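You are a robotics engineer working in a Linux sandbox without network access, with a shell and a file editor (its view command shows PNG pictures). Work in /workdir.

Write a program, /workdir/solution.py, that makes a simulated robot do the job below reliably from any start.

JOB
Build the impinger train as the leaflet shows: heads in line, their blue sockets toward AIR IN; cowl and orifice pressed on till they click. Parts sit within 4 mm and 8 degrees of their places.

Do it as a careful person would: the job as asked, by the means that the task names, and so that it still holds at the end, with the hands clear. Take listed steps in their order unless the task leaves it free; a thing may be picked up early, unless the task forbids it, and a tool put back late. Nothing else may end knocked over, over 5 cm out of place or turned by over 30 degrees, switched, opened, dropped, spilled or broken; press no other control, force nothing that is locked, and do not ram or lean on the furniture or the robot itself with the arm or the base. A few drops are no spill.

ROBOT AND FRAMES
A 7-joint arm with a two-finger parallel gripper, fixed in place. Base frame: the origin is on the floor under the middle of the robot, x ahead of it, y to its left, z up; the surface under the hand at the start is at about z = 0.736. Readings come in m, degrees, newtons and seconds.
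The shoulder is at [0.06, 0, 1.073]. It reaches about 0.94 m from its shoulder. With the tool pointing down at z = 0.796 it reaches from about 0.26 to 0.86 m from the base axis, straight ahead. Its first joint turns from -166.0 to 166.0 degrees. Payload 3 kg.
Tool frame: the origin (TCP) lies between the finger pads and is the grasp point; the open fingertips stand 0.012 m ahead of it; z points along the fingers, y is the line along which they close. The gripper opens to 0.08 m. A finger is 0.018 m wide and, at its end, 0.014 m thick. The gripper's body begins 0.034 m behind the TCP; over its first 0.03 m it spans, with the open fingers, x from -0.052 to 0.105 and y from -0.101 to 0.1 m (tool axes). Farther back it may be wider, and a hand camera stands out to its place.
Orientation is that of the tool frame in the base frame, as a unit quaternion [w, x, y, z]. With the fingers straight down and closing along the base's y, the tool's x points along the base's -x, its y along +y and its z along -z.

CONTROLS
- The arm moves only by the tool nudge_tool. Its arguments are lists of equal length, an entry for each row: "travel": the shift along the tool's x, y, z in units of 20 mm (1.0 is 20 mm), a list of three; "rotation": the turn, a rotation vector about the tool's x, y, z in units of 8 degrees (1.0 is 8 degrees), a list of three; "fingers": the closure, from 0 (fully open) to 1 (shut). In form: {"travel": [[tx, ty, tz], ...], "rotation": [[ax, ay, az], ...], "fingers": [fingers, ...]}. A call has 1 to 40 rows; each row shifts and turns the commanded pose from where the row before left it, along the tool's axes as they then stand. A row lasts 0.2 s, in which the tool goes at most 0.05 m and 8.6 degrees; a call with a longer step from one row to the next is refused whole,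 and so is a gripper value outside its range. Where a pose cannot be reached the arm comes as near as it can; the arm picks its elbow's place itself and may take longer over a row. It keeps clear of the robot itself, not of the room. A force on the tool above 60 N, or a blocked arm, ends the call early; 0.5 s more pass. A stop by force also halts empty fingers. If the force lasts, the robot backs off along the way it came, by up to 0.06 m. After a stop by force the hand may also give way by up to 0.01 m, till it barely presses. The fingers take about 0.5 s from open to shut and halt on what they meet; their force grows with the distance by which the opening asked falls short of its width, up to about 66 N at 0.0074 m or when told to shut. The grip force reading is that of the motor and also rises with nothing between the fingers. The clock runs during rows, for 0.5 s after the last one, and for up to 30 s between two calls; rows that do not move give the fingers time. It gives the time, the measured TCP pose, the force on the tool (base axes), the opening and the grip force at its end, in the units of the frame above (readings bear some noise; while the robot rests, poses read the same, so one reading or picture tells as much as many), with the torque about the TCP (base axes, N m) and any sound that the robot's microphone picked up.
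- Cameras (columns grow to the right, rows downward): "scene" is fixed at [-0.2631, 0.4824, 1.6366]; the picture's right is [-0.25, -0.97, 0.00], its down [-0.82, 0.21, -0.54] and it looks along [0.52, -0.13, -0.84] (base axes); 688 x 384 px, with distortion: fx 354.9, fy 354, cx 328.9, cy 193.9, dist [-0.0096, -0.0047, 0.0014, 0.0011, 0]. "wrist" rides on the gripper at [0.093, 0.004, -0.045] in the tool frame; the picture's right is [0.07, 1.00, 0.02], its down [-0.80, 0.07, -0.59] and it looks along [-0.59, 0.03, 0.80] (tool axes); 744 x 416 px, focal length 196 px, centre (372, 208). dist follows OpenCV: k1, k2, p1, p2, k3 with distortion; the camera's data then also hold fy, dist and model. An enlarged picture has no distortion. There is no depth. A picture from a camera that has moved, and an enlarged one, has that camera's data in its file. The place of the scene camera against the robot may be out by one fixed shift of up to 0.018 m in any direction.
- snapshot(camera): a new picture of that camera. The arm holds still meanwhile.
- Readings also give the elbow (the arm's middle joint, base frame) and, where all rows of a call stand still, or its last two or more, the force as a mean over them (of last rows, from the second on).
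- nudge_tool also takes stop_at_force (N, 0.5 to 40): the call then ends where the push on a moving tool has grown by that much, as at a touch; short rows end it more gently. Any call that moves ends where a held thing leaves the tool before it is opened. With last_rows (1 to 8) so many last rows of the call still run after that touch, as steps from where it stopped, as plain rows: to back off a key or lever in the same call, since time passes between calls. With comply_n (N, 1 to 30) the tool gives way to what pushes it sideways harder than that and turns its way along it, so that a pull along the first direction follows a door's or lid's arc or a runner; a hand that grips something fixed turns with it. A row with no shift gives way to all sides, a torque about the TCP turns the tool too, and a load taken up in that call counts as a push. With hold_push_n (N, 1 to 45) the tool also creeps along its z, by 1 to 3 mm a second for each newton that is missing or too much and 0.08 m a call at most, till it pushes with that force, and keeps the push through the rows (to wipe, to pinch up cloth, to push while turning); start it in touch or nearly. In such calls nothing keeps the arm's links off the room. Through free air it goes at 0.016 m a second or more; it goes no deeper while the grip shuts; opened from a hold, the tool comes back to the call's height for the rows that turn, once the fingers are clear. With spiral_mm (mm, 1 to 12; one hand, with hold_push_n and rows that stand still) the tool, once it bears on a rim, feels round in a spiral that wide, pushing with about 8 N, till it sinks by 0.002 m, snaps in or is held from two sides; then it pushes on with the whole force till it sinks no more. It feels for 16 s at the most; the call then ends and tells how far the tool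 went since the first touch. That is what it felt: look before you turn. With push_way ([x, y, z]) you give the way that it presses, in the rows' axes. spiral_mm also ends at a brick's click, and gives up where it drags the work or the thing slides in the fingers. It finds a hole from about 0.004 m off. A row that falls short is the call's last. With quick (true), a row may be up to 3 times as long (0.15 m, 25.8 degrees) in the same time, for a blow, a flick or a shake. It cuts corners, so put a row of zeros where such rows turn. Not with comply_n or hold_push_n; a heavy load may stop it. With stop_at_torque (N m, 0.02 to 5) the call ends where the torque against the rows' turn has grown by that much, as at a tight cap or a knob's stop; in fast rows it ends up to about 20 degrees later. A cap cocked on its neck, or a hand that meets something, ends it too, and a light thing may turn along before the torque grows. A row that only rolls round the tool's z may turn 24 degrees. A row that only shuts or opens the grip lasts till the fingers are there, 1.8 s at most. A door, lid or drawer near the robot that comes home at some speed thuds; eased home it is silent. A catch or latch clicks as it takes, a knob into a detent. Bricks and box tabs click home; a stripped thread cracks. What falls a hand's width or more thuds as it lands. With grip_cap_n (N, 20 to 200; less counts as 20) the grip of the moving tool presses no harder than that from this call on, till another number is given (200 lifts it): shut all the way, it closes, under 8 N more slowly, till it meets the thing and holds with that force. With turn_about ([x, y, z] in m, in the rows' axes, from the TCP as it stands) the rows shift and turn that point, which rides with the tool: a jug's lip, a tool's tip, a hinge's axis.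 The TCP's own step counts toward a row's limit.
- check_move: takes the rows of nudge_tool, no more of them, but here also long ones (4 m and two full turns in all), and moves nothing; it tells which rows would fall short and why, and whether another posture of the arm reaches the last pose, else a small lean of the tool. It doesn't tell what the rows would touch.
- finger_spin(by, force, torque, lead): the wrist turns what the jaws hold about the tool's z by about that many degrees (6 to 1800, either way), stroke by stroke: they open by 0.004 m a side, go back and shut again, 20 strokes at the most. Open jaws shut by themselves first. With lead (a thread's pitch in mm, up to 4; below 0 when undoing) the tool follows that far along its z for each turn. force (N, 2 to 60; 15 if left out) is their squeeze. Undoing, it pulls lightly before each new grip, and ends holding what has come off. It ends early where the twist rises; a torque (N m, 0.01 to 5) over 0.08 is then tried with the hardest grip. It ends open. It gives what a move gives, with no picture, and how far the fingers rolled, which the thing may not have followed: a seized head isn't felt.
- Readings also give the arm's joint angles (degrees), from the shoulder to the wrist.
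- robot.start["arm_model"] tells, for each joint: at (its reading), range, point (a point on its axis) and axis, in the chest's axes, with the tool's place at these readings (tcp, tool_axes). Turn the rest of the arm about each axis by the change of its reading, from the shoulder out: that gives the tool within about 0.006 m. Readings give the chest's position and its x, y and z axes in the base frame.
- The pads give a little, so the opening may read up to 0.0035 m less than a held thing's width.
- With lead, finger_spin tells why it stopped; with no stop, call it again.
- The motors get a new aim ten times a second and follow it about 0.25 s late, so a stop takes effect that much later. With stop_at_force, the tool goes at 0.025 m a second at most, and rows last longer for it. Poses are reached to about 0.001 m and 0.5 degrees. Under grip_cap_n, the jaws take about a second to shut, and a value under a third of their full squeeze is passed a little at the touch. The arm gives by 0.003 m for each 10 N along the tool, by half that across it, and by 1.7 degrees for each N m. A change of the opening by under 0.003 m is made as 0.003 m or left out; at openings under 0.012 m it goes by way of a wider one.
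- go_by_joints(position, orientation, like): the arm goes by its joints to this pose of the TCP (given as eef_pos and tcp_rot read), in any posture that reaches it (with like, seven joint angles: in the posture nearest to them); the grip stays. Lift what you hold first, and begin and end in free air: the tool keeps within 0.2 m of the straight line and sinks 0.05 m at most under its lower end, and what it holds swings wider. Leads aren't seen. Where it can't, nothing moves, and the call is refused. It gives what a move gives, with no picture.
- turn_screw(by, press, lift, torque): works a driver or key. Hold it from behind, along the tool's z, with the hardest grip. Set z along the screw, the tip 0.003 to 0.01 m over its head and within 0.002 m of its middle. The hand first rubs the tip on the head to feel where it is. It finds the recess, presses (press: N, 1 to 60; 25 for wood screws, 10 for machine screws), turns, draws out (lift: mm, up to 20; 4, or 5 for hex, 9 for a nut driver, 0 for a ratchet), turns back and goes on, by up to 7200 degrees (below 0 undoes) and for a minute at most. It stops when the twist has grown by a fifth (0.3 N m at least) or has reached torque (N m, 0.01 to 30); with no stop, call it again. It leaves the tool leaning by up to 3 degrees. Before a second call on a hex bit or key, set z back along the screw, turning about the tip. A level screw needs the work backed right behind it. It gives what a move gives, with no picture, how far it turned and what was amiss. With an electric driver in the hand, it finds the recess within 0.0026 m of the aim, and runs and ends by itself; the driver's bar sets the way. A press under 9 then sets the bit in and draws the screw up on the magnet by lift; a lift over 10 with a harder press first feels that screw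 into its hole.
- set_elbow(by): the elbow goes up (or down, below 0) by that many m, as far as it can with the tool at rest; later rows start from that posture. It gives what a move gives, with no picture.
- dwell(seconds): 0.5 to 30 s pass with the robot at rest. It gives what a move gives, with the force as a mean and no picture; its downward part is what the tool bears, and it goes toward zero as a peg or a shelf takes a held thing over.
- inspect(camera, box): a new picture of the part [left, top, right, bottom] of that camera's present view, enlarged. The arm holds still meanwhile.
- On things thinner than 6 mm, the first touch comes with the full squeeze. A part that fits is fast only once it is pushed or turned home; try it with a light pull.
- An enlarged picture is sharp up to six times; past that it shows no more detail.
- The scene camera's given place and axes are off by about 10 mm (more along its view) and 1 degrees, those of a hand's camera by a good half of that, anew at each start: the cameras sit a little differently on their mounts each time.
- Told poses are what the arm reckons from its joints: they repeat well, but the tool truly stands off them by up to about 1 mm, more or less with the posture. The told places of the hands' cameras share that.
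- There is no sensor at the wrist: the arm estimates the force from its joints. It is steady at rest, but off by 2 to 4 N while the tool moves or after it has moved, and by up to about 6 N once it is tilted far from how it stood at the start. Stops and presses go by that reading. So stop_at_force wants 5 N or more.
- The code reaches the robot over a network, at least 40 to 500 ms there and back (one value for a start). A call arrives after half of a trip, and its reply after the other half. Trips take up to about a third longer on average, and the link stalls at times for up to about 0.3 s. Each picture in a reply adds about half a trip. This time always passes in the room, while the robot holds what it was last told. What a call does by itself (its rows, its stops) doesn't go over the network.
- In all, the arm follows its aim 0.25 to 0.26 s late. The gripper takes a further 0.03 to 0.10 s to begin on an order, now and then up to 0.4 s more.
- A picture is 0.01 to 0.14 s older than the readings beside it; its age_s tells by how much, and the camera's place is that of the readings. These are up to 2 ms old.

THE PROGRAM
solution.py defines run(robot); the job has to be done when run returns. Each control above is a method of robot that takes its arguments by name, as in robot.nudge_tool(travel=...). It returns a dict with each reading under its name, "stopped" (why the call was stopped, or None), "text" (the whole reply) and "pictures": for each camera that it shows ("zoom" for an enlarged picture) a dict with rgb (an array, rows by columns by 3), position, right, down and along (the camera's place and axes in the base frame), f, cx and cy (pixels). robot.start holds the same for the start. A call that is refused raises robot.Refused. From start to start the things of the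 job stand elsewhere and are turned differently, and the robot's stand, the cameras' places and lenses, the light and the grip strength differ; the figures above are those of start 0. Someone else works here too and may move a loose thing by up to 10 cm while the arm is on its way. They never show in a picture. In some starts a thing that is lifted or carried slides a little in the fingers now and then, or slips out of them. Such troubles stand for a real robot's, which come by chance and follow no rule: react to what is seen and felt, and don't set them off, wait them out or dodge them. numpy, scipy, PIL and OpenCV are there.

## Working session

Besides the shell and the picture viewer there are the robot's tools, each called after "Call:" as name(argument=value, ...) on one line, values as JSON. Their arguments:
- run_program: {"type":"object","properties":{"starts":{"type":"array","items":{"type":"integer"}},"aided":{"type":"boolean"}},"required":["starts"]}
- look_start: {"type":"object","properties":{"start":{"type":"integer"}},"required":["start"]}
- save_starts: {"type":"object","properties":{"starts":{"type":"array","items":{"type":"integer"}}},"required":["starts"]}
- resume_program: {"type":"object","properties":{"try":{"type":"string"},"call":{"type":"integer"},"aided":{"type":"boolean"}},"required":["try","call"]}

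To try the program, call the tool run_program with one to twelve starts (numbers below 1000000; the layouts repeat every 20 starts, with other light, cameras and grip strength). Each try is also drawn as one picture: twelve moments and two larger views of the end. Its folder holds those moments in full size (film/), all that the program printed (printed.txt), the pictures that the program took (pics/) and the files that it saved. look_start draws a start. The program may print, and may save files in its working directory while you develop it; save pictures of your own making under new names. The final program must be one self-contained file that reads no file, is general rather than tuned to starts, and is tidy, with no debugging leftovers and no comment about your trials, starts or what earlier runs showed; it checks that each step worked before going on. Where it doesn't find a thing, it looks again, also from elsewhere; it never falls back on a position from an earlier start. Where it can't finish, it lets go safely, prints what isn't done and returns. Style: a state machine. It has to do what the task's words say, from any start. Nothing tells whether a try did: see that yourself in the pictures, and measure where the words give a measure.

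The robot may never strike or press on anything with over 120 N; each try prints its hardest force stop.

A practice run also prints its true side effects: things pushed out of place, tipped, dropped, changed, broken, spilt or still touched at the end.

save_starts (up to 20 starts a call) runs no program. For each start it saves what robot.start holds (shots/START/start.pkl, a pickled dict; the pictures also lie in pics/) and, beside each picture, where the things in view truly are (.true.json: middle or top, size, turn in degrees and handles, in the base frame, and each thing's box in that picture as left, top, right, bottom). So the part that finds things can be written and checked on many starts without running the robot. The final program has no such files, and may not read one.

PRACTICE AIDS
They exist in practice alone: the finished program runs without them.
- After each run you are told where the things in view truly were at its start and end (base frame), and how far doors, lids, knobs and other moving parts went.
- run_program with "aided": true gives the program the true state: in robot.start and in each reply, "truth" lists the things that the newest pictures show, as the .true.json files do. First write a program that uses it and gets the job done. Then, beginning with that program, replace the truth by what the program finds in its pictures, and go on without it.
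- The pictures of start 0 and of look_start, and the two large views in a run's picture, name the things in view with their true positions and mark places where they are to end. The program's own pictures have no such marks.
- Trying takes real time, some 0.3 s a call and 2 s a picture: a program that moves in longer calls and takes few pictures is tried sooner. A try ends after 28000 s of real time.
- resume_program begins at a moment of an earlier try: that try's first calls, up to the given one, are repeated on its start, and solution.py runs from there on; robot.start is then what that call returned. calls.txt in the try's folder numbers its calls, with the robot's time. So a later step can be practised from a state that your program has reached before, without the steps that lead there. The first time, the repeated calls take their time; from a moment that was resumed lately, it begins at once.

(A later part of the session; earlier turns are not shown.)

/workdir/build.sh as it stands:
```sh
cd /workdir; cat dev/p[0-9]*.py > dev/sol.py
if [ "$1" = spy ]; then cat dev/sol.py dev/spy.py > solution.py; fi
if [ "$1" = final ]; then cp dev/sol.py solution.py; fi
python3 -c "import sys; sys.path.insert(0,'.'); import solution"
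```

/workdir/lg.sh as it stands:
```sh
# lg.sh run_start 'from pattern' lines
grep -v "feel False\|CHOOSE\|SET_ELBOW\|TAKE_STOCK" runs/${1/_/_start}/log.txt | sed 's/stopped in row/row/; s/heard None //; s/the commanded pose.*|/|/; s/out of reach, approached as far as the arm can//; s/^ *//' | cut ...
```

```bash
cd /workdir && cat dev/p1_geom.py dev/p2_view.py dev/p5_arm.py
```

```text
"""Builds the impinger train: bottles, heads, links, cassette and drying tube, cowl and orifice."""
from collections import Counter
from contextlib import suppress
from dataclasses import dataclass, field
from itertools import combinations, product

import cv2
import numpy as np
from scipy.spatial import KDTree
from scipy.spatial.transform import Rotation

MM = 1e-3
UP = np.array([0.0, 0.0, 1.0])
TOOL_DOWN = np.diag([-1.0, 1.0, -1.0])
SHOULDER = np.array([0.06, 0.0, 1.073])
BENCH_HEIGHT = 0.74  # roughly; the true one is measured
SURVEY_HEIGHT = BENCH_HEIGHT + 0.37
SLACK = 9 * MM  # how much wider than a part the fingers open


# ---------------------------------------------------------------- geometry

def turn(vector):
    """Rotation matrix of a rotation vector in degrees."""
    return Rotation.from_rotvec(vector, degrees=True).as_matrix()


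def heading(yaw):
    return np.array([np.cos(np.radians(yaw)), np.sin(np.radians(yaw)), 0.0])


def bearing(vector):
    return float(np.degrees(np.arctan2(vector[1], vector[0])))


def azimuth(point):
    return bearing(point - SHOULDER)


def wrap(angle, period=360.0):
    return (angle + period / 2) % period - period / 2


def best(options):
    """Of tuples that begin with a score, the one with the highest."""
    return max(options, key=lambda option: option[0])


def unit(v):
    return v / np.maximum(np.linalg.norm(v, axis=-1, keepdims=True), 1e-12)


def apart(a, b):
    """Level distance."""
    return np.linalg.norm((np.asarray(a) - b)[..., :2], axis=-1)


def at_height(point, z):
    return np.array([point[0], point[1], z])


def level_grid(reach_x, reach_y, grain):
    x, y = (np.linspace(-reach, reach, 2 * int(np.ceil(reach / grain)) + 1) for reach in (reach_x, reach_y))
    return np.stack(np.meshgrid(x, y, 0.0), -1).reshape(-1, 3)


def tool_axes(yaw, pitch=0.0, roll=0.0):
    """Fingers down, the camera looking along yaw; pitch makes it look more steeply."""
    return Rotation.from_euler("ZYX", [yaw, pitch, roll], degrees=True).as_matrix() @ TOOL_DOWN


def tool_angles(axes):
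    return Rotation.from_matrix(axes @ TOOL_DOWN).as_euler("ZYX", degrees=True)


class Pose:
    """A rigid placement: origin p and axes R."""

    def __init__(self, p, R=None):
        self.p = np.array(p, float)
        self.R = np.eye(3) if R is None else R

    @classmethod
    def upright(cls, p, yaw=0.0):
        return cls(p, turn([0, 0, yaw]))

    def __matmul__(self, other):
        return Pose(self.out(other.p), self.R @ other.R)

    def inverse(self):
        return Pose(-self.p @ self.R, self.R.T)

    def out(self, points):
        return np.asarray(points) @ self.R.T + self.p

    def into(self, points):
        return (np.asarray(points) - self.p) @ self.R

    def shifted(self, by):
        return Pose(self.p + by, self.R)

    @property
    def yaw(self):
        return bearing(self.R[:, 0])

    @property
    def tilt(self):
        return float(np.degrees(np.arccos(np.clip(self.R[2, 2], -1, 1))))

    def angle_to(self, other):
        return float(np.degrees(Rotation.from_matrix(self.R.T @ other.R).magnitude()))


# ---------------------------------------------------------------- pictures

ANY = np.zeros(3)
BRIGHT = unit(np.array([1.0, 1.0, 1.0]))
RED = unit(np.array([1.0, -0.5, -0.5]))
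BLUE = unit(np.array([-0.6, -0.4, 1.0]))
AMBER = unit(np.array([1.0, 0.0, -1.0]))
BRASS = unit(np.array([0.0, 1.0, -1.0]))


def sample(image, uv):
    """Bilinear values of an image at pixel coordinates of any shape, zero outside it."""
    flat = np.nan_to_num(uv.reshape(-1, 2)).clip(-1e4, 1e4).astype(np.float32)
    count = len(flat)
    flat = np.vstack([flat, np.zeros((1024 - count % 1024, 2), np.float32)]).reshape(-1, 1024, 2)
    values = cv2.remap(image, flat, None, cv2.INTER_LINEAR)
    return values.reshape((-1,) + image.shape[2:])[:count].reshape(uv.shape[:-1] + image.shape[2:])


class Lens:
    """A pinhole camera at a pose."""

    def __init__(self, picture):
        axes = np.column_stack([picture["right"], picture["down"], picture["along"]])
        self.told = self.pose = Pose(picture["position"], Rotation.from_matrix(axes).as_matrix())
        self.f = np.array([picture["f"], picture.get("fy", picture["f"])])
        self.centre = np.array([picture["cx"], picture["cy"]]) - 0.5
        self.size = np.array(picture["rgb"].shape[1::-1])

    def project(self, points, pose=None):
        q = (pose or self.pose).into(points)
        return q[..., :2] / np.maximum(q[..., 2:], MM) * self.f + self.centre

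    def ray(self, uv):
        xy = (np.asarray(uv, float) - self.centre) / self.f
        return np.concatenate([xy, np.ones_like(xy[..., :1])], -1) @ self.pose.R.T

    def on_level(self, uv, z):
        ray = self.ray(uv)
        return self.pose.p + ray * (z - self.pose.p[2]) / np.minimum(ray[..., 2:], -1e-3)

    def pixel_size(self, points):
        return np.maximum(self.pose.into(points)[..., 2], 0.01) / self.f[0]

    def frames(self, uv, margin=3):
        return np.all((uv >= margin) & (uv <= self.size - 1 - margin), axis=-1)


class View(Lens):
    """A picture of the hand camera, with the pose and the opening of the hand."""

    def __init__(self, picture, mount, correction, width):
        super().__init__(picture)
        self.rgb = np.asarray(picture["rgb"], np.uint8)
        self.tool, self.width = self.told @ mount.inverse(), width
        self.slope_maps, self.tints = {}, {}
        self.correct(correction)

    def correct(self, correction):
        """Sets the camera's mounting error and masks the fingers out."""
        self.pose = self.told @ correction
        self.fingers = np.zeros(self.rgb.shape[:2], np.uint8)
        half = self.width / 2 / MM
        pad = [(x, half + y, z) for x in (-10, 10) for y in (-0.5, 15) for z in (11, -9)]
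        shank = [(x, half + y, z) for x in (-12, 12) for y, z in ((6, -6), (17, -6), (14, -30), (36, -30))]
        for corners in (pad, shank):
            for side in (1, -1):
                uv = self.project(self.tool.out(np.array(corners) * [1, side, 1] * MM))
                cv2.fillConvexPoly(self.fingers, cv2.convexHull(uv.clip(-1e4, 1e4).astype(np.int32)), 1)

    def shows(self, points):
        uv = self.project(points)
        between_fingers = np.abs(self.tool.into(points)[..., 1]) < self.width / 2 + 2 * MM
        return self.frames(uv) & (between_fingers | (sample(self.fingers, uv) == 0))

    def slopes(self, blur):
        """Colour gradients at a blur, scaled so that a step gives about its height."""
        blur = 2 ** (round(2 * np.log2(max(blur, 1.0))) / 2)
        if blur not in self.slope_maps:
            if len(self.slope_maps) > 1:
                self.slope_maps.clear()
            soft = cv2.GaussianBlur(self.rgb.astype(np.float32), (0, 0), blur)
            gain = float(2.5 * np.hypot(blur, 1.2) / 8)
            self.slope_maps[blur] = [cv2.Sobel(soft, cv2.CV_32F, *order) * gain for order in ((1, 0), (0, 1))]
        return self.slope_maps[blur]

    def steps(self, uv, normal, colour, blur):
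        """Height of the expected colour step across and along edges, at uv (edge, offset, 2)."""
        gx, gy = (sample(g, uv) for g in self.slopes(blur))
        nx, ny = normal.T.astype(np.float32)[:, :, None, None]
        known = colour.any(1)[:, None]
        return [np.where(known, -np.einsum("eoc,ec->eo", g, colour), np.sqrt(np.einsum("eoc,eoc->eo", g, g)))
                for g in (gx * nx + gy * ny, gy * nx - gx * ny)]

    def tint(self, name):
        """Mask of the pixels that are red, blue, amber, or pale against the bench."""
        if not self.tints:
            soft = cv2.GaussianBlur(self.rgb.astype(np.float32), (0, 0), 1.0) + 8
            light = soft.reshape(-1, 3)[::7]
            light = light[light.min(1) >= np.percentile(light.min(1), 70)]
            r, g, b = np.moveaxis(soft / np.median(light / light.mean(1, keepdims=True), axis=0), -1, 0)
            masks = {"red": (r > 1.45 * g) & (r - g > 25) & (g - b < 0.25 * (r - b)),
                     "blue": (b > 1.5 * r) & (b > 1.3 * g) & (b - r > 22),
                     "amber": (r > 1.45 * b) & (r - b > 18) & (g - b >= 0.25 * (r - b)) & (r > g),
                     "pale": g > 1.25 * cv2.erode(cv2.blur(g, (5, 5)), np.ones((61, 61), np.uint8)) + 8}
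            self.tints = {key: (mask & (self.fingers == 0)).astype(np.uint8) for key, mask in masks.items()}
        return self.tints[name]

    def tinted_near(self, name, points, reach):
        """Whether a tint shows within reach of each point."""
        nearness = 1 / (1 + cv2.distanceTransform(1 - self.tint(name), cv2.DIST_L2, 3))
        return sample(nearness, self.project(points)) > 1 / (1.5 + reach / self.pixel_size(points))

    def patches(self, name, z, least, most):
        """Middles, on the level z, of the patches of a tint whose area in mm2 is within the limits."""
        _, _, stats, centres = cv2.connectedComponentsWithStats(self.tint(name))
        pixels = stats[1:, cv2.CC_STAT_AREA]
        middle, right, below = (self.on_level(centres[1:] + shift, z) for shift in ([0, 0], [1, 0], [0, 1]))
        area = pixels * np.abs(np.cross(right - middle, below - middle)[:, 2]) / MM ** 2
        return middle[(least <= area) & (area <= most) & (pixels >= 8)]


# ---------------------------------------------------------------- the arm

class Halted(Exception):
    """A move did not reach its end."""


def polar(pose):
    """Azimuth, radius and height of a tool pose about the shoulder, then its twist, pitch and roll."""
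    yaw, pitch, roll = tool_angles(pose.R)
    twist = wrap(yaw - azimuth(pose.p) - 45) + 45
    return np.array([azimuth(pose.p), apart(pose.p, SHOULDER), pose.p[2], twist, pitch, roll])


def from_polar(angle, radius, z, twist=0.0, pitch=0.0, roll=0.0):
    return Pose(at_height(SHOULDER, z) + radius * heading(angle), tool_axes(angle + twist, pitch, roll))


def posture(pose):
    """Place of the wrist and direction of the forearm for a tool pose, with the elbow up."""
    upper, lower, crook = 0.3266, 0.3928, np.radians(12.1)
    axis, hub = pose.R[:, 2], pose.out([0, 0, -0.205])
    forearm = unit(hub - SHOULDER)
    for _ in range(5):
        wrist = hub - 0.088 * unit(forearm - axis * (forearm @ axis))
        span = np.linalg.norm(wrist - SHOULDER)
        dip = (np.arccos(np.clip((lower ** 2 + span ** 2 - upper ** 2) / (2 * lower * span), -1, 1))
               + crook - np.arcsin((wrist[2] - SHOULDER[2]) / span))
        forearm = heading(azimuth(wrist)) * np.cos(dip) - UP * np.sin(dip)
    return wrist, forearm


def overreach(pose):
    """By how much the arm is too short for a tool pose."""
    return max(np.linalg.norm(posture(pose)[0] - SHOULDER) - 0.711, 0.0)


def reachable(pose):
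    """Whether the arm gets there without overstretching, or rolling its wrist over."""
    wrist, forearm = posture(pose)
    bend = np.cross(forearm, pose.R[:, 2])
    unrolled = unit(bend) @ heading(azimuth(wrist) + 90)
    last_joint = wrap(bearing(bend @ pose.R) - 135) + 45
    return (unrolled > (0.7 if np.linalg.norm(bend) < 0.4 else -0.3) and not overreach(pose)
            and all(-112 < twist < 202 for twist in (polar(pose)[3], last_joint)))


def drawn_in(pose):
    """The pose, moved toward the robot as far as its reach calls for."""
    for _ in range(2):
        pose = pose.shifted(-1.05 * overreach(pose) * heading(azimuth(pose.p)))
    return pose


def arc(start, end):
    """Poses from start to end, round the shoulder, easing in and out, and slower downward."""
    a, b = polar(start), polar(end)
    d = b - a
    length = np.linalg.norm([np.radians(d[0]) * max(a[1], b[1]), d[1], max(d[2], -1.7 * d[2])])
    angle = np.hypot(d[0] + d[3], d[4]) + abs(d[5])
    share = np.linspace(0, 1, int(1.3 * max(length / 0.035, angle / 8.4)) + 2)[1:]
    share -= 0.3 * np.sin(2 * np.pi * share) / (2 * np.pi)
    return [drawn_in(from_polar(*row)) for row in a + share[:, None] * d]


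def route(*stops):
    return [pose for start, end in zip(stops, stops[1:]) for pose in arc(start, end)]


class Arm:
    """Moves the tool to poses of the base frame and takes pictures with the hand camera."""
    FULL_OPENING = 0.08

    def __init__(self, robot):
        self.robot = robot
        self.heard = ""
        self.read(robot.start)
        self.aim = self.tool
        self.opening = self.FULL_OPENING
        self.lens = Lens(robot.start["pictures"]["wrist"])
        self.mount = self.tool.inverse() @ self.lens.told
        self.correction = Pose(np.zeros(3))

    def read(self, reply):
        self.tool = Pose(reply["eef_pos"], Rotation.from_quat(np.roll(reply["tcp_rot"], -1)).as_matrix())
        self.force = np.array(reply.get("mean force", reply["wrist_force"]))
        self.width, self.elbow = reply["width"], np.array(reply["elbow"])
        self.heard += str(reply.get("heard", ""))

    def send(self, poses, **options):
        """Runs through the poses; raises Halted where that ends early."""
        for first in range(0, len(poses), 40):
            chain = [self.aim] + poses[first:first + 40]
            rows = [a.inverse() @ b for a, b in zip(chain, chain[1:])]
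            reply = self.robot.nudge_tool(
                travel=[(row.p / 0.02).tolist() for row in rows],
                rotation=[(Rotation.from_matrix(row.R).as_rotvec(degrees=True) / 8).tolist() for row in rows],
                fingers=[float(np.clip(1 - self.opening / self.FULL_OPENING, 0, 1))] * len(rows), **options)
            self.read(reply)
            self.aim = chain[-1]
            if reply["stopped"] or "out of reach" in reply["text"]:
                self.aim = self.tool
                raise Halted(reply["stopped"] or "out of reach")

    def raise_elbow(self):
        """Brings the elbow back up if it has sagged to one side."""
        sideways = heading(azimuth(self.tool.out([0, 0, -0.2])) + 90)
        if abs((self.elbow - SHOULDER) @ sideways) > 0.12:
            self.read(self.robot.set_elbow(by=0.2))
            self.aim = self.tool

    def move(self, *goals):
        """Goes through free air to each of the goals in turn, and settles."""
        self.raise_elbow()
        poses = route(self.aim, *goals)
        self.send(poses + poses[-1:])
        if np.linalg.norm(self.tool.p - self.aim.p) > 3 * MM or self.tool.angle_to(self.aim) > 1.5:
            self.aim = self.tool
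            self.send(arc(self.aim, poses[-1]) + poses[-1:])

    def shift(self, by, step, **options):
        """Goes straight by so much, in rows of that step at most."""
        count = int(np.linalg.norm(by) / step) + 1
        self.send([self.aim.shifted(by * (i + 1) / count) for i in range(count)], **options)

    def feel(self, by, step, force=8.0):
        """Like shift, but stops at a touch; tells whether there was one."""
        aim, tool = self.aim, self.tool
        try:
            self.shift(by, step, stop_at_force=force)
        except Halted as why:
            if "reach" in str(why):
                raise
            self.aim = aim.shifted(unit(by) * (unit(by) @ (self.tool.p - tool.p)))
            return True
        return False

    def grip(self, opening):
        self.opening = opening
        self.send([self.aim] * 3)

    def rest(self, seconds):
        self.read(self.robot.dwell(seconds=seconds))

    @property
    def camera(self):
        """The hand camera in the tool's frame."""
        return self.mount @ self.correction

    def watching(self, point, height, lean, axes):
        """The tool pose with these axes from which the camera looks down on a point, leaning by so many degrees."""
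        eye = point + height * (UP - heading(tool_angles(axes)[0]) * np.tan(np.radians(lean)))
        return Pose(eye - axes @ self.camera.p, axes)

    def near_edge(self, axes):
        """Tangent of the lean at which the camera's view begins."""
        ray = axes @ self.camera.R @ [0, -self.lens.centre[1] / self.lens.f[1], 1]
        return ray @ heading(tool_angles(axes)[0]) / -ray[2]

    def boxes(self, opening):
        """Low and high corners (mm, tool frame) of the boxes round one half of the hand, the finger's pad first."""
        half, (x, _, z) = opening / 2 / MM, self.camera.p / MM
        return np.array([
            [(-9, half, -6), (9, half + 14, 12)],
            [(-11, half + 4, -18), (11, half + 23, -6)],
            [(-12, half + 8, -34), (12, half + 35, -18)],
            [(-36, -1, -44), (36, 102, -34)],
            [(-52, -1, -120), (40, 104, -44)],
            [(30, -1, -120), (x + 22, 28, z + 12)],
            [(-70, -1, -300), (70, 70, -120)]])

    def lowest(self, tool, opening):
        """Height of the hand's lowest point at a pose."""
        slope = np.array([tool.R[2, 0], -abs(tool.R[2, 1]), tool.R[2, 2]])
        return tool.p[2] + (self.boxes(opening) * slope).min(1).sum(1).min() * MM

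    def clearance(self, tool, opening, points):
        """Least distance from the hand and wrist at a pose to the points; below zero where it would hit one."""
        wrist, forearm = posture(tool)
        to_arm = np.linalg.norm(points[:, None] - [wrist, wrist - 0.1 * forearm], axis=2).min(initial=1) - 0.09
        low, high = self.boxes(opening).transpose(1, 0, 2)
        local = tool.into(points[apart(points, tool.p) < 0.3]) / MM
        local[:, 1] = np.abs(local[:, 1])
        beyond = np.maximum(low - local[:, None], local[:, None] - high)
        return (MM * np.linalg.norm(beyond.clip(0), axis=2) + MM * beyond.max(2).clip(None, 0)).min(initial=to_arm)

    def picture(self, box):
        reply = self.robot.inspect(camera="wrist", box=[int(v) for v in box])
        self.heard += str(reply.get("heard", ""))
        return View(reply["pictures"]["zoom"], self.mount, self.correction, self.width)

    def look(self, points, margin):
        """An enlarged picture of these points and a margin round them."""
        points = np.reshape(points, (-1, 1, 3)) + margin * np.vstack([np.eye(3), -np.eye(3)])
        uv = self.lens.project(points.reshape(-1, 3), self.tool @ self.camera).clip(0, self.lens.size)
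        half = np.maximum(np.ptp(uv, axis=0), self.lens.size / 6) / 2
        middle = ((uv.min(0) + uv.max(0)) / 2).clip(half, self.lens.size - half)
        return self.picture([*(middle - half), *(middle + half)])

    def look_ahead(self):
        """Two pictures that cover the bench under and beyond the hand."""
        return [self.picture(np.tile(self.lens.size, 2) * box) for box in ([.24, 0, .76, .52], [.25, .43, .75, .93])]
```

```bash
cd /workdir && cat dev/p3_shapes.py dev/p4_fit.py; cat dev/spy.py dev/slip.py
```

```text
# ---------------------------------------------------------------- shapes
# Lengths are mm at the kit's nominal size; the origin is the middle of a part's top.
# An outline has one row per edge point: place, tangent, outward way, colour of the inside.

def edge_rows(points, tangents, outward, colour):
    return np.hstack(np.broadcast_arrays(points, tangents, outward, colour))


def spokes(count, first=0.0):
    angles = (np.arange(count) + first) * 2 * np.pi / count
    return np.column_stack([np.cos(angles), np.sin(angles), np.zeros(count)])


def polygon(radius, x=0.0, sides=None):
    """Corners of a regular polygon round a circle."""
    sides = sides or int(np.clip(3 * radius, 16, 36))
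    return [x, 0, 0] + spokes(sides, 0.5) * radius / np.cos(np.pi / sides)


def rectangle(length, width):
    return np.array([[1, -1, 0], [1, 1, 0], [-1, 1, 0], [-1, -1, 0]]) * [length / 2, width / 2, 0]


class Prism:
    """An upright convex solid. Its top and bottom ends are free (f), a colour seam (s) or unmarked (-)."""

    def __init__(self, corners, top, bottom, colour=ANY, ends="ff", spacing=2.5):
        self.corners, self.top, self.bottom, self.colour, self.ends = corners, top, bottom, colour, ends
        sides = np.roll(corners, -1, 0) - corners
        self.tangents = unit(sides)
        self.normals = np.cross(self.tangents, UP)
        self.offsets = (self.normals * corners).sum(1)
        counts = np.maximum(np.round(np.linalg.norm(sides, axis=1) / spacing), 1).astype(int)
        self.side = np.repeat(np.arange(len(corners)), counts)
        shares = np.concatenate([(np.arange(n) + 0.5) / n for n in counts])
        self.rim = corners[self.side] + shares[:, None] * sides[self.side]
        self.levels = np.arange(top - spacing / 2, bottom, -spacing)[:, None] * UP
        self.skin = np.vstack([self.rim[::2] + z * UP for z in np.linspace(top, bottom, int(top - bottom) // 12 + 2)])

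    def outline(self, eye):
        facing = self.normals @ eye > self.offsets
        rows = [np.zeros((0, 12))]
        for i in np.flatnonzero(facing != np.roll(facing, 1)):
            rows.append(edge_rows(self.corners[i] + self.levels, UP, self.normals[i] + self.normals[i - 1], self.colour))
        for end, z, way in zip(self.ends, (self.top, self.bottom), (1, -1)):
            if end != "-":
                shown = (facing != (end == "f" and (eye[2] - z) * way > 0))[self.side]
                outward = way * UP + (end == "f") * self.normals[self.side]
                rows.append(edge_rows(self.rim + z * UP, self.tangents[self.side], outward, self.colour)[shown])
        return np.vstack(rows)

    def hides(self, points, eye):
        normals = np.vstack([self.normals, UP, -UP])
        room = np.append(self.offsets, [self.top, -self.bottom]) - 0.15 - points @ normals.T
        speed = (eye - points) @ normals.T + 1e-9
        enters = np.where(speed < 0, room / speed, 0).max(1)
        return enters < np.where(speed > 0, room / speed, 1).min(1)


class Ring:
    """A circular edge on a top face; one that is sunk lies at the foot of a chamfer."""

    def __init__(self, radius, z=0.0, colour=ANY, x=0.0, y=0.0, sunk=False):
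        self.radial = spokes(int(np.clip(3 * radius, 10, 24)))
        self.points, self.colour, self.sunk = [x, y, z] + radius * self.radial, colour, sunk

    def outline(self, eye):
        sight = unit(eye - self.points)
        shown = (sight[:, 2] > 0.35) & ((sight * (UP - self.sunk * self.radial)).sum(1) > 0.2)
        return edge_rows(self.points, np.cross(UP, self.radial), self.radial, self.colour)[shown]


class Arch:
    """A tube bent to half an ellipse in the x-z plane."""

    def __init__(self, span, rise, radius, colour):
        radial = spokes(56)[:29, [0, 2, 1]]
        self.centres = radial * [span, 0, rise] - (rise + radius) * UP
        self.tangents = np.cross(radial, [0, 1, 0]) * [span, 0, rise]
        self.radius, self.colour = radius, colour
        self.skin = np.vstack([self.centres + radius * way for way in (radial, *spokes(2, 0.5))])[::2]

    def outline(self, eye):
        sight = unit(eye - self.centres)
        across = unit(np.cross(self.tangents, sight))
        outward = np.concatenate([c * across + s * np.cross(sight, across) for c, s, _ in spokes(12)])
        return edge_rows(np.tile(self.centres, (12, 1)) + self.radius * outward,
                         np.cross(np.tile(sight, (12, 1)), outward), outward, self.colour)

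    def hides(self, points, eye):
        offsets = self.centres - points[:, None]
        ahead = np.einsum("pcd,pd->pc", offsets, unit(eye - points))
        return (((offsets ** 2).sum(2) - ahead ** 2 < (self.radius - 0.06) ** 2) & (ahead > -20)).any(1)


class Shape:
    """Solids and the rings on them, as far as they stand above the floor."""

    def __init__(self, solids, rings=(), floor=-np.inf):
        self.solids, self.rings, self.floor = solids, rings, floor
        self.skin = np.vstack([solid.skin[solid.skin[:, 2] >= floor] for solid in solids])

    def above(self, floor):
        return Shape(self.solids, self.rings, floor)

    def hides(self, points, eye):
        return np.any([solid.hides(points, eye) for solid in self.solids], axis=0)

    def outline(self, eye):
        rows = np.vstack([e.outline(eye) for e in self.solids + [r for r in self.rings if not r.sunk]])
        rows = rows[(rows[:, 2] >= self.floor) & ~self.hides(rows[:, :3], eye)]
        return np.vstack([rows] + [r.outline(eye) for r in self.rings if r.sunk])


WELLS = (-102.0, -34.0, 34.0, 102.0)
BLUE_DOT, RED_DOT = np.array([[-126.0, -30.0, 0.0], [126.0, -30.0, 0.0]])
SOCKET = 13.0
LINK_SPAN = 21.0
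BLOCK_TOP = level_grid(140, 42, 7)

BLOCK_SHAPE = Shape(
    [Prism(rectangle(280, 84), 0, 0, BRIGHT, spacing=6)],
    [Ring(20.3, x=x) for x in WELLS] + [Ring(6, 0, BLUE, *BLUE_DOT[:2]), Ring(6, 0, RED, *RED_DOT[:2])])
BOTTLE_SHAPE = Shape(
    [Prism(polygon(15.2), 0, -3.5, ends="-s"), Prism(polygon(15), -3.5, -20, BRIGHT, "--", 4),
     Prism(polygon(15), -20, -20, ends="-s"), Prism(polygon(17.8), -29, -94.8, BRIGHT, "-f", 4)],
    [Ring(15.25, 0, 1.5 * BRIGHT), Ring(14.65, 0, -1.5 * BRIGHT)])
HEAD_SHAPE = Shape(
    [Prism(polygon(7.9, SOCKET), -0.7, -14, RED, "fs"), Prism(polygon(7.9, -SOCKET), -0.7, -14, BLUE, "fs"),
     Prism(rectangle(40, 17), -15, -28, ends="--", spacing=30), Prism(polygon(15), -29, -36, ends="-f"),
     Prism(polygon(11.3), -36, -53, ends="-f"), Prism(polygon(3.2), -53, -117, ends="--", spacing=5)],
    [Ring(4.4, -2.4, -BRIGHT, x, sunk=True) for x in (SOCKET, -SOCKET)])
LINK_SHAPE = Shape(
    [Arch(LINK_SPAN, 19, 3.75, AMBER)]
    + [Prism(polygon(3.95, x), -22.75, -47, ends="-f") for x in (LINK_SPAN, -LINK_SPAN)])
CASSETTE_SHAPE = Shape(
    [Prism(polygon(11.5), -2, -7, ends="f-"), Prism(polygon(14.5), -7, -10.3, ends="f-"),
     Prism(polygon(14.6), -10.3, -18.1, unit(BLUE - 0.4 * BRIGHT), "ss"),
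     Prism(polygon(14.5), -18.1, -22, ends="-f"), Prism(polygon(4), -29, -48.5, ends="-f")],
    [Ring(10, 0, BRIGHT)])
TUBE_SHAPE = Shape(
    [Prism(polygon(9.8), -0.5, -11, RED, "f-"), Prism(polygon(9.8), -11, -11, np.array([0, -1.0, 0]), "-s"),
     Prism(polygon(9.4), -11, -47, AMBER, "-s"), Prism(polygon(9.8), -48, -54, ends="-f"),
     Prism(polygon(4), -54, -76.5, ends="-f")],
    [Ring(4.7), Ring(3.1, -1.7, -BRIGHT, sunk=True)])
COWL_SHAPE = Shape(
    [Prism(polygon(15), -0.8, -4.2, ends="f-"), Prism(polygon(15.1), -4.2, -10, BLUE, "ss"),
     Prism(polygon(15), -10, -30, ends="-f")],
    [Ring(11.9, 0, -BRIGHT)])
ORIFICE_SHAPE = Shape(
    [Prism(polygon(3), 0, -1, ends="f-"), Prism(polygon(3.9), -4, -15, ends="--"),
     Prism(polygon(7, sides=6), -15, -26, BRASS, spacing=1.5), Prism(polygon(2.9), -26, -34.5, BRASS, "-f", 1.5)],
    [Ring(0.9, 0, -BRIGHT)])


# ---------------------------------------------------------------- fitting shapes to pictures

class Trace:
    """The edges that a shape at a pose would show in one view, less those behind (shape, pose) covers."""

    def __init__(self, view, shape, pose, scale, covers=(), most=400):
        rows = shape.outline(pose.into(view.pose.p) / scale)
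        rows = rows[::len(rows) // most + 1]
        places = pose.out(rows[:, :3] * scale)
        shown = view.shows(places)
        for cover, at in covers:
            shown &= ~cover.hides(at.into(places) / scale, at.into(view.pose.p) / scale)
        self.view, self.share = view, shown.sum() / max(len(shown), 1)
        rows, self.places = rows[shown], places[shown]
        self.points, self.colour, self.uv = rows[:, :3], rows[:, 9:], view.project(self.places)
        along, out = (view.project(pose.out((self.points + 0.1 * rows[:, i:i + 3]) * scale)) - self.uv
                      for i in (3, 6))
        normal = unit(along[:, ::-1] * [1, -1])
        self.normal = normal * np.where((normal * out).sum(1, keepdims=True) < 0, -1, 1)
        self.pixel = float(view.pixel_size(places).mean())

    def likeness(self, shifts, blur):
        """How well the picture, blurred by so many m, agrees with the shifted edges: 1 at best."""
        uv = self.view.project(self.places[:, None] + shifts)
        across, along = self.view.steps(uv, self.normal, self.colour, blur / self.pixel)
        unsigned = ~self.colour.any(1)[:, None]
        agreement = (across * np.abs(across) - unsigned * along ** 2) / (across ** 2 + 2 * along ** 2 + 12.0 ** 2)
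        rarity = ((self.normal @ self.normal.T) ** 16).sum(1) ** -0.5
        return rarity @ agreement / rarity.sum()

    def snap(self, reach):
        """Finds for each edge point the picture's step within reach."""
        span = max(reach / self.pixel, 2.0)
        offsets = np.linspace(-span, span, 21)
        uv = self.uv[:, None] + offsets[:, None] * self.normal[:, None]
        across, along = self.view.steps(uv, self.normal, self.colour, span / 5)
        middle = across[:, 1:-1]
        peak = (middle >= across[:, :-2]) & (middle > across[:, 2:]) & (middle > 1.5 * np.abs(along[:, 1:-1]))
        merit = peak * middle / (np.abs(middle) + 40) * (1 - 0.6 * (offsets[1:-1] / span) ** 2)
        rows, chosen = np.arange(len(uv)), merit.argmax(1) + 1
        before, height, after = (across[rows, chosen + i] for i in (-1, 0, 1))
        fraction = 0.5 * (after - before) / np.maximum(2 * height - before - after, 1e-6)
        self.found = self.uv + (offsets[chosen] + fraction.clip(-1, 1) * span / 10)[:, None] * self.normal
        self.trust = (merit.max(1) > 0) * height ** 2 / (height ** 2 + 15.0 ** 2)

    def misses(self, pose, scale, camera=None):
        """Distances, in m at the shape, between its edges and the found steps."""
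        uv = self.view.project(pose.out(self.points * scale), camera)
        return ((uv - self.found) * self.normal).sum(1) * self.pixel


def solve(misses, trust, x, spread, tolerance):
    """Robust Gauss-Newton; x is drawn toward zero by its spread, and fixed where that is zero."""
    free = np.flatnonzero(spread)
    for widen in (3.0, 2.0, 1.4, 1.0, 1.0):
        now = misses(x)
        slope = np.column_stack([(misses(x + 0.01 * spread * (np.arange(len(x)) == i)) - now) / 0.01 for i in free])
        weight = trust / (1 + (now / (widen * tolerance)) ** 2) ** 2 / (2 * tolerance) ** 2
        normal = slope.T @ (slope * weight[:, None]) + np.eye(len(free))
        x = x.copy()
        x[free] -= spread[free] * np.linalg.solve(normal, slope.T @ (weight * now) + x[free] / spread[free])
    return x


def fit(views, shape, guess, scale, spread, reach=2.0, frame=None, covers=()):
    """Pose of a shape near a guess, and its likeness in the views that show it.

    spread tells how far it may shift (mm) along the frame's axes and turn (degrees) about them.
    """
    frame = frame or Pose(guess.p)
    spread = np.array(spread, float)
    framed = frame.inverse() @ guess

    def posed(x):
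        return frame @ Pose(x[:3] * MM, turn(x[3:])) @ framed

    def traced(x):
        return [t for t in (Trace(view, shape, posed(x), scale, covers) for view in views) if t.share > 0.2]

    def misses(x):
        pose = posed(x)
        return np.concatenate([t.misses(pose, scale) for t in traces])

    x = np.zeros(6)
    for span in np.geomspace(reach, 0.5, 5) * MM:
        traces = traced(x)
        if not traces:
            return guess, 0.0
        for trace in traces:
            trace.snap(span)
        x = solve(misses, np.concatenate([t.trust for t in traces]), x, spread, max(span / 3, traces[0].pixel / 2))
    play = level_grid(0.9, 0.9, 0.3) * MM if len(views) > 1 else np.zeros((1, 3))
    return posed(x), float(np.mean([t.likeness(play, 0.25 * MM).max() for t in traced(x)] or 0.0))


def fit_either(views, shape, old, new, scale, spread, frame, covers=()):
    """The fit from the old pose, unless that from the new guess is clearly better."""
    kept, moved = (fit(views, shape, guess, scale, spread, 1.5, frame, covers) for guess in (old, new))
    return moved if moved[1] > kept[1] + 0.05 else kept


def best_match(view, shape, guesses, scale, shifts, blur, covers=()):
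    """Of all the guesses with all the shifts, the pose that the picture is most like, and that likeness."""
    options = [(0.0, guesses[0])]
    for guess in guesses:
        trace = Trace(view, shape, guess, scale, covers, most=120)
        if trace.share > 0.3:
            scores = trace.likeness(shifts, blur)
            options.append((float(scores.max()), guess.shifted(shifts[scores.argmax()])))
    return best(options)[::-1]


def likeliest(views, shape, guesses, scale, covers):
    """The three guesses that, shifted a little in any direction, all the views are most like."""
    shifts = np.mgrid[-7.5:8:1.5, -7.5:8:1.5, -12:13:2].reshape(3, -1).T * MM
    options = []
    for guess in guesses:
        traces = [Trace(view, shape, guess, scale, covers, most=80) for view in views]
        scores = sum((t.likeness(shifts, MM) for t in traces if t.share > 0.3), np.zeros(len(shifts)))
        options.append((scores.max(), guess.shifted(shifts[scores.argmax()])))
    return [guess for _, guess in sorted(options, key=lambda option: -option[0])[:3]]


def search(views, shape, postures, places, scale, count):
    """The likeliest separate poses, with their likeness, of a shape in one of the postures at one of the places."""
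    scores = np.zeros((len(views), len(postures), len(places)))
    tiles = np.unique(np.round(places[:, :2] / 0.06) @ [1, 1000], return_inverse=True)[1]
    for tile in range(tiles.max(initial=-1) + 1):
        members = np.flatnonzero(tiles == tile)
        middle = places[members].mean(0)
        seeing = [i for i, view in enumerate(views) if view.shows(middle)]
        for i in sorted(seeing, key=lambda i: np.linalg.norm(views[i].pose.p - middle))[:4]:
            for j, posture in enumerate(postures):
                trace = Trace(views[i], shape, posture.shifted(middle), scale, most=60)
                if trace.share > 0.6:
                    scores[i, j, members] = trace.likeness(places[members] - middle, 1.5 * MM)
    agreed = np.sort(scores, axis=0)[-2:].mean(0)
    found = []
    while len(found) < count and agreed.max(initial=0) > 0:
        j, k = np.unravel_index(agreed.argmax(), agreed.shape)
        found.append((postures[j].shifted(places[k]), float(agreed[j, k])))
        agreed[:, apart(places, places[k]) < 33 * scale] = 0
    return found


def spot_block(views, z, least):
    """Pose and scale of the block by its blue and red dot on the level z; None if nothing has that likeness."""
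    blues, reds = (np.vstack([view.patches(name, z, 40, 260) for view in views]) for name in ("blue", "red"))
    options = [(least, None)]
    for blue, red in product(blues, reds):
        scale = apart(red, blue) / apart(RED_DOT, BLUE_DOT)
        if 0.8 * MM < scale < 1.22 * MM:
            guess = Pose.upright(blue, bearing(red - blue)) @ Pose(-BLUE_DOT * scale)
            for view in views:
                pose, score = best_match(view, BLOCK_SHAPE, [guess], scale, level_grid(4, 4, 2) * MM, 1.5 * MM)
                options.append((score, (pose, scale)))
    return best(options)[1]


def calibrate(views, block, scale):
    """Mounting error of the hand camera, pose of the block and scale of the kit; None if the views disagree."""
    traces = []
    for view in views:
        pose, score = best_match(view, BLOCK_SHAPE, [block], scale, level_grid(45, 45, 3) * MM, 3 * MM)
        for reach in (8.0, 3.0):
            pose, score = fit([view], BLOCK_SHAPE, pose, scale, [20, 20, 30, 2, 2, 2], reach)
        if score > 0.7:
            traces.append(Trace(view, BLOCK_SHAPE, pose, scale))
            traces[-1].snap(MM)
    if len(traces) < 5:
        return None

    def unpack(x):
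        return (Pose(x[:3] * MM, turn(x[3:6])), Pose.upright(block.p + x[6:9] * MM, block.yaw + x[9]),
                scale * (1 + x[10]))

    def misses(x):
        correction, pose, size = unpack(x)
        return np.concatenate([t.misses(pose, size, t.view.told @ correction @ Pose(play[:3] * MM, turn(play[3:])))
                               for t, play in zip(traces, x[11:].reshape(-1, 6))])

    arm_play = [0.25, 0.25, 0.25, 0.04, 0.04, 0.04] * len(traces)
    spread = np.array([6, 6, 8, 0.8, 0.8, 0.8, 30, 30, 30, 5, 0.1] + arm_play)
    x = np.zeros(len(spread))
    for tolerance in (20, 3, 0.7, 0.25):
        x = solve(misses, np.concatenate([t.trust for t in traces]), x, spread, tolerance * MM)
    per_view = np.split(np.abs(misses(x)), np.cumsum([len(t.trust) for t in traces])[:-1])
    agree = max(np.percentile(m, 75) for m in per_view) < 0.8 * MM and np.std(x[11:] / arm_play) < 1.5
    return unpack(x) if agree else None


def spot_leaflet(views, table):
    """Points all over the leaflet's leaning board, from its print as seen in several views."""
    sift = cv2.SIFT_create(1200)
    marks = []
    for view in views:
        keys, codes = sift.detectAndCompute(cv2.cvtColor(view.rgb, cv2.COLOR_RGB2GRAY), 1 - view.fingers)
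        if len(keys) > 10:
            marks.append((view.pose.p, unit(view.ray([key.pt for key in keys])), codes))
    points = [np.zeros((0, 3))]
    for (eye_a, rays_a, codes_a), (eye_b, rays_b, codes_b) in combinations(marks, 2):
        if 0.05 < apart(eye_a, eye_b) < 0.3:
            pairs = np.array([(m.queryIdx, m.trainIdx) for m, n in cv2.BFMatcher().knnMatch(codes_a, codes_b, 2)
                              if m.distance < 0.8 * n.distance], int).reshape(-1, 2)
            a, b = rays_a[pairs[:, 0]], rays_b[pairs[:, 1]]
            normal = np.cross(a, b)
            depth = (np.cross(eye_b - eye_a, b) * normal).sum(1) / ((normal ** 2).sum(1) + 1e-12)
            meet = (np.abs(unit(normal) @ (eye_b - eye_a)) < 2 * MM) & (depth > 0.15) & (depth < 0.9)
            points.append((eye_a + a * depth[:, None])[meet])
    points = np.vstack(points)
    points = points[(points[:, 2] > table + 0.02) & (points[:, 2] < table + 0.32)]
    board = points[:0]
    for a, b, c in np.random.default_rng(0).choice(points, (1500, 3)) if len(points) else ():
        normal = unit(np.cross(b - a, c - a))
        flat = points[np.abs((points - a) @ normal) < 3 * MM]
        if 0.15 < abs(normal[2]) < 0.8 and len(flat) > len(board):
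            board = flat
    board = board[(np.linalg.norm(board[:, None] - board, axis=2) < 0.05).sum(1) > 4]
    if len(board) < 20:
        return np.zeros((0, 3))
    middle = board.mean(0)
    normal = np.linalg.svd(board - middle, full_matrices=False)[2][2]
    along = unit(np.cross(UP, normal))
    rising = np.cross(normal, along)
    extent = (board - middle) @ along
    margin = np.clip(0.38 - np.ptp(extent), 0.04, 0.12)
    return np.array([middle + u * along + (table + h - middle[2]) / rising[2] * rising
                     for u in np.arange(extent.min() - margin, extent.max() + margin + 0.01, 0.012)
                     for h in np.arange(0, 0.3, 0.012)])


# ================= development logging only
import pickle, time, traceback
OUT=[]; EV=[]; G={}
def say(*a): OUT.append(' '.join(str(x) for x in a))
def r1(v,k=1e3): return str(np.round(np.asarray(v,float)*k,1).tolist()).replace(',','')
NAME={'bottle':'impinger bottle','head':'impinger head','link':'amber link tube','drying tube':'drying tube','cassette':'inlet filter cassette','orifice':'brass orifice','cowl':'inlet cowl','cooling block':'cooling block'}
class Spy:
    def __init__(s,r): s._r=r; s.start=r.start; s.Refused=r.Refused; s.T=r.start.get('truth',[]); s.n=0; s.t=0
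    def __getattr__(s,name):
        def call(**kw):
            try: r=getattr(s._r,name)(**kw)
            except s.Refused as e: s.n+=1; say('   REFUSED',s.n,name,e); raise
            s.n+=1; s.t=r.get('time',s.t)
            if name=='set_elbow': say('   #%d SET_ELBOW'%s.n,r1(G['b'].arm.elbow),r1(r['elbow']),'moved',r1(G['b'].arm.tool.p-r['eef_pos']),r['joint angles'])
            if name=='inspect': s.T=r.get('truth',[]); EV.append(dict(ev='pic',n=s.n,T=s.T,w=G['b'].arm.width,state=G.get('state'),cam={k:v for k,v in r['pictures']['zoom'].items() if k!='rgb'}))
            elif r.get('stopped') or r.get('heard') or 'out of reach' in r['text'] and name!='set_elbow':
                say('   #%d'%s.n,'STOP',str(r.get('stopped')).replace('the force on the tool changed by as much as was asked; the commanded pose now lies on the','touch'+' '*200)[:150].strip(),'| heard',r.get('heard'),'F',r1(r['wrist_force'],1),'w',r1(r['width']),r1(r['eef_pos']),[l[:150] for l in r['text'].split('\n') if 'out of reach' in l] or '')
            return r
        return call
def truth_err(kind,pose):
    b=G['b'].bench; c=b.at_depth(pose,kind.length/2)
    t=min([t for t in G['r'].T if t['name']==NAME[kind.name]],key=lambda t:np.linalg.norm(c-t['centre']),default=None)
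    if not t: return 'tilt %.1f'%pose.tilt
    return 'err %s tilt %.1f/%s%s'%(r1(c-t['centre']),pose.tilt,t['tilt'],' dyaw %.1f'%wrap(pose.yaw-t['yaw'],kind.period) if kind.period else '')
_fit=fit
def fit(*a,**k):
    r=_fit(*a,**k); G.setdefault('sc',[]).append(round(r[1],2)); return r
def P2(p): return p and (p.p,p.R)
def snapshot():
    B=G['b']; b=B.bench
    return dict(n=G['r'].n,block=P2(b.block.pose),train=[P2(p.pose) for p in b.train],loose=[(p.kind.name,P2(p.pose)) for p in b.loose],scale=b.scale,held=P2(B.held),wanted=b.train.index(B.wanted) if B.wanted else None,corr=P2(B.arm.correction),mount=P2(B.arm.mount),tool=P2(B.arm.tool),aim=P2(B.arm.aim),opening=B.arm.opening,leaflet=b.leaflet,racks=b.racks)
def patch(cls,name,after,snap=False):
    f=getattr(cls,name)
    def g(s,*a,**k):
        G['sc']=[]
        if snap: EV.append(dict(snapshot(),ev=name))
        r=f(s,*a,**k); after(s,r,*a); return r
    g.__name__=name; setattr(cls,name,g)
patch(Bench,'refit',lambda s,r,part,*a: say('   #%d refit'%G['r'].n,part.kind.name,r,G['sc'],truth_err(part.kind,part.pose),('seat '+r1(part.pose.p-s.seat(part).p)) if part.sockets else ''),True)
patch(Builder,'see_held',lambda s,r,*a: say('   #%d held'%G['r'].n,r,G['sc'],r1(s.held.p),r1(np.degrees(s.held.R[:2,2]),1),truth_err(s.wanted.kind,s.carried)),True)
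patch(Bench,'spot_loose',lambda s,r,*a: say('   stock',r,len(s.leaflet),[(p.kind.name[:4],*np.round(p.pose.p[:2]*1e3).astype(int).tolist(),round(p.pose.tilt),round((p.pose.p[2]-s.top)*1e3)) for p in s.loose if p.stray],len(s.loose)))
patch(Arm,'feel',lambda s,r,*a: G['b'].held and say('   #%d feel'%G['r'].n,r,'off',r1(G['b'].offset()),'F',r1(s.force,1)))
patch(Arm,'grip',lambda s,r,*a: say('   #%d grip'%G['r'].n,r1(s.width)))
patch(Bench,'resolve',lambda s,r,part,*a: say('   #%d resolve'%G['r'].n,part.kind.name,r,max(G['sc']),truth_err(part.kind,part.pose),('seat '+r1(part.pose.p-s.seat(part).p)) if part.sockets else ''),True)
patch(Builder,'grasp',lambda s,r,*a: s.source.stray and say('   grasp %.0f'%r[0],r1(polar(r[1])[3:],1),'r %.2f'%polar(r[1])[1],'prospect %.0f'%s.prospect(r[1].inverse()@s.source.pose)))
_bear=Builder.bear
def bear(s,miss,done,most):
    L=[]
    def m():
        x=miss(); t='%.0f:%.1f'%(s.arm.force[2]-s.unloaded,x[2]*1e3)
        if not L or L[-1]!=t: L.append(t)
        return x
    _bear(s,m,done,most); m(); len(L)>1 and say('   bear',*L)
Builder.bear=bear
def state(name):
    f=getattr(Builder,name)
    def g(s,*a):
        G['state']=name; EV.append(dict(snapshot(),ev='state',state=name))
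        say('#%d t%.0f'%(G['r'].n,G['r'].t),name.upper(),'%s %d'%(s.wanted.kind.name,s.bench.train.index(s.wanted)) if s.wanted else '', np.round(polar(s.arm.tool)[3:]).astype(int) if name in('pick','insert') else ''); return f(s,*a)
    g.__name__=name; setattr(Builder,name,g)
names=list(Builder.__dict__)
for n in names[names.index('survey'):]:
    if not n.startswith('_') and n not in('bear','see_held','grasp','over_seat'): state(n)
def run(robot):
    G['r']=Spy(robot); G['b']=B=Builder(G['r'])
    try: B.run()
    except Exception: say(traceback.format_exc()); print(OUT[-1][-600:])
    open('log.txt','w').write('\n'.join(OUT)+'\n'); pickle.dump(EV,open('ev.pkl','wb'))
    print('again:',[(k[0].__name__,k[1] and B.bench.train.index(k[1]),v) for k,v in B.visits.items() if v>1])


# ---- dev: lets go of some parts on the way, to practise the recovery
_carry=Builder.carry
def carry(s):
    if 'plan' not in G:
        G['rng']=np.random.default_rng(int(abs(s.arm.mount.p.sum())*1e7)+SEED)
        G['plan']=[int(G['rng'].choice(c)) for c in GROUPS]
    i=s.bench.train.index(s.wanted); arm,bench=s.arm,s.bench
    if i in G['plan']:
        G['plan'].remove(i); kind=s.wanted.kind
        z=max([bench.top+.135]+[p.pose.p[2] for p in bench.built])+.025+s.hang(arm.aim)
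        up=drawn_in(Pose(at_height(arm.aim.p,z),arm.aim.R)); goal=s.placing(s.held)[1]
        path=arc(up,Pose(at_height(goal.p,z),goal.R)); k=G['rng'].uniform(.1,.4); arm.move(up,path[int(k*len(path))])
        arm.grip(arm.width+.006); arm.grip(0.0); say('DROP',kind.name,r1(arm.tool.p)); raise Halted('dropped')
    return _carry(s)
Builder.carry=carry
```

```bash
cd /workdir && cp -r dev tmp/dev_016 && bash build.sh spy && for s in 34 23; do echo == $s; bash lg.sh 016_$s "DROP link" 26 170; done
```

```text
== 34
DROP link [596.6 101.5 984.3]
#393 t852 RECOVER link 9 
#394 grip 7.9
#395 t855 SURVEY link 9 
stock True 950 [] 6
#415 t882 APPROACH link 9 
#418 refit link False [-0.05, 0.26] err [-2.0 -5.5 4.8] tilt 0.0/90 dyaw -17.0 
#418 t909 SURVEY link 9 
stock True 950 [('link', 625, 110, 90, 21)] 6
#443 t944 APPROACH link 9 
#452 resolve link True 0.87 err [-0.7 -1.4 -1.0] tilt 91.0/90 dyaw -0.5 
grasp 722 [38.3 41.0 -0.4] r 0.57 prospect 1011
#452 t985 DRAG link 9 
#455 STOP row 14: touch | F [-0.1 -1.1 0.8] w 0.0 [621.2 74.5 783.1] 
#457 t1012 SURVEY link 9 
stock True 950 [] 6
#478 t1043 APPROACH link 9 
#482 refit link False [-0.09, 0.29] err [-4.5 -8.0 4.8] tilt 0.0/90 dyaw -17.0 
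#482 t1080 SURVEY link 9 
stock True 950 [('link', 588, 108, 90, 21)] 6
#503 t1111 APPROACH link 9 
#512 resolve link True 0.88 err [-0.6 -1.8 -1.1] tilt 91.2/90 dyaw -1.1 
grasp 702 [37.2 41.2 -0.2] r 0.53 prospect 1011
#512 t1149 DRAG link 9 
#515 STOP row 11: touch | F [2.1 -0.9 0.8] w 0.0 [579.9 74.0 783.4] 
#517 t1175 SURVEY link 9 
== 23
DROP link [515.4 -29.0 943.8]
#294 t524 RECOVER link 8 
#295 grip 8.0
#296 t526 SURVEY link 8 
stock True 975 [('link', 597, -188, 0, 63)] 7
#316 t546 APPROACH link 8 
#326 resolve link False 0.29 err [50.5 23.5 13.1] tilt 0.0/0 dyaw 39.0 
#326 t574 SURVEY link 8 
stock True 975 [('link', 792, 255, 0, 63)] 7
#351 t616 APPROACH link 8 
#360 resolve link False 0.24 err [265.5 391.0 13.1] tilt 0.0/0 dyaw -80.0 
#360 t645 SURVEY link 8 
stock True 975 [('link', 502, -132, 0, 87)] 7
#380 t684 APPROACH link 8 
#389 resolve link False 0.29 err [-24.5 3.5 36.6] tilt 0.0/0 dyaw 4.0 
#389 t715 SURVEY link 8 
stock True 975 [('link', 580, -180, 0, 87)] 7
#409 t755 APPROACH link 8 
#420 resolve link False 0.15 err [33.0 31.0 36.6] tilt 0.0/0 dyaw 39.0 
#420 t790 SURVEY link 8 
stock True 975 [('link', 782, 350, 0, 46)] 7
#446 t833 APPROACH link 8 
#455 resolve link False 0.18 err [255.5 486.0 -4.5] tilt 0.0/0 dyaw 88.0 
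#455 t879 SURVEY link 8 
stock True 975 [('link', 544, -117, 90, 4)] 7
#476 t914 APPROACH link 8 
```

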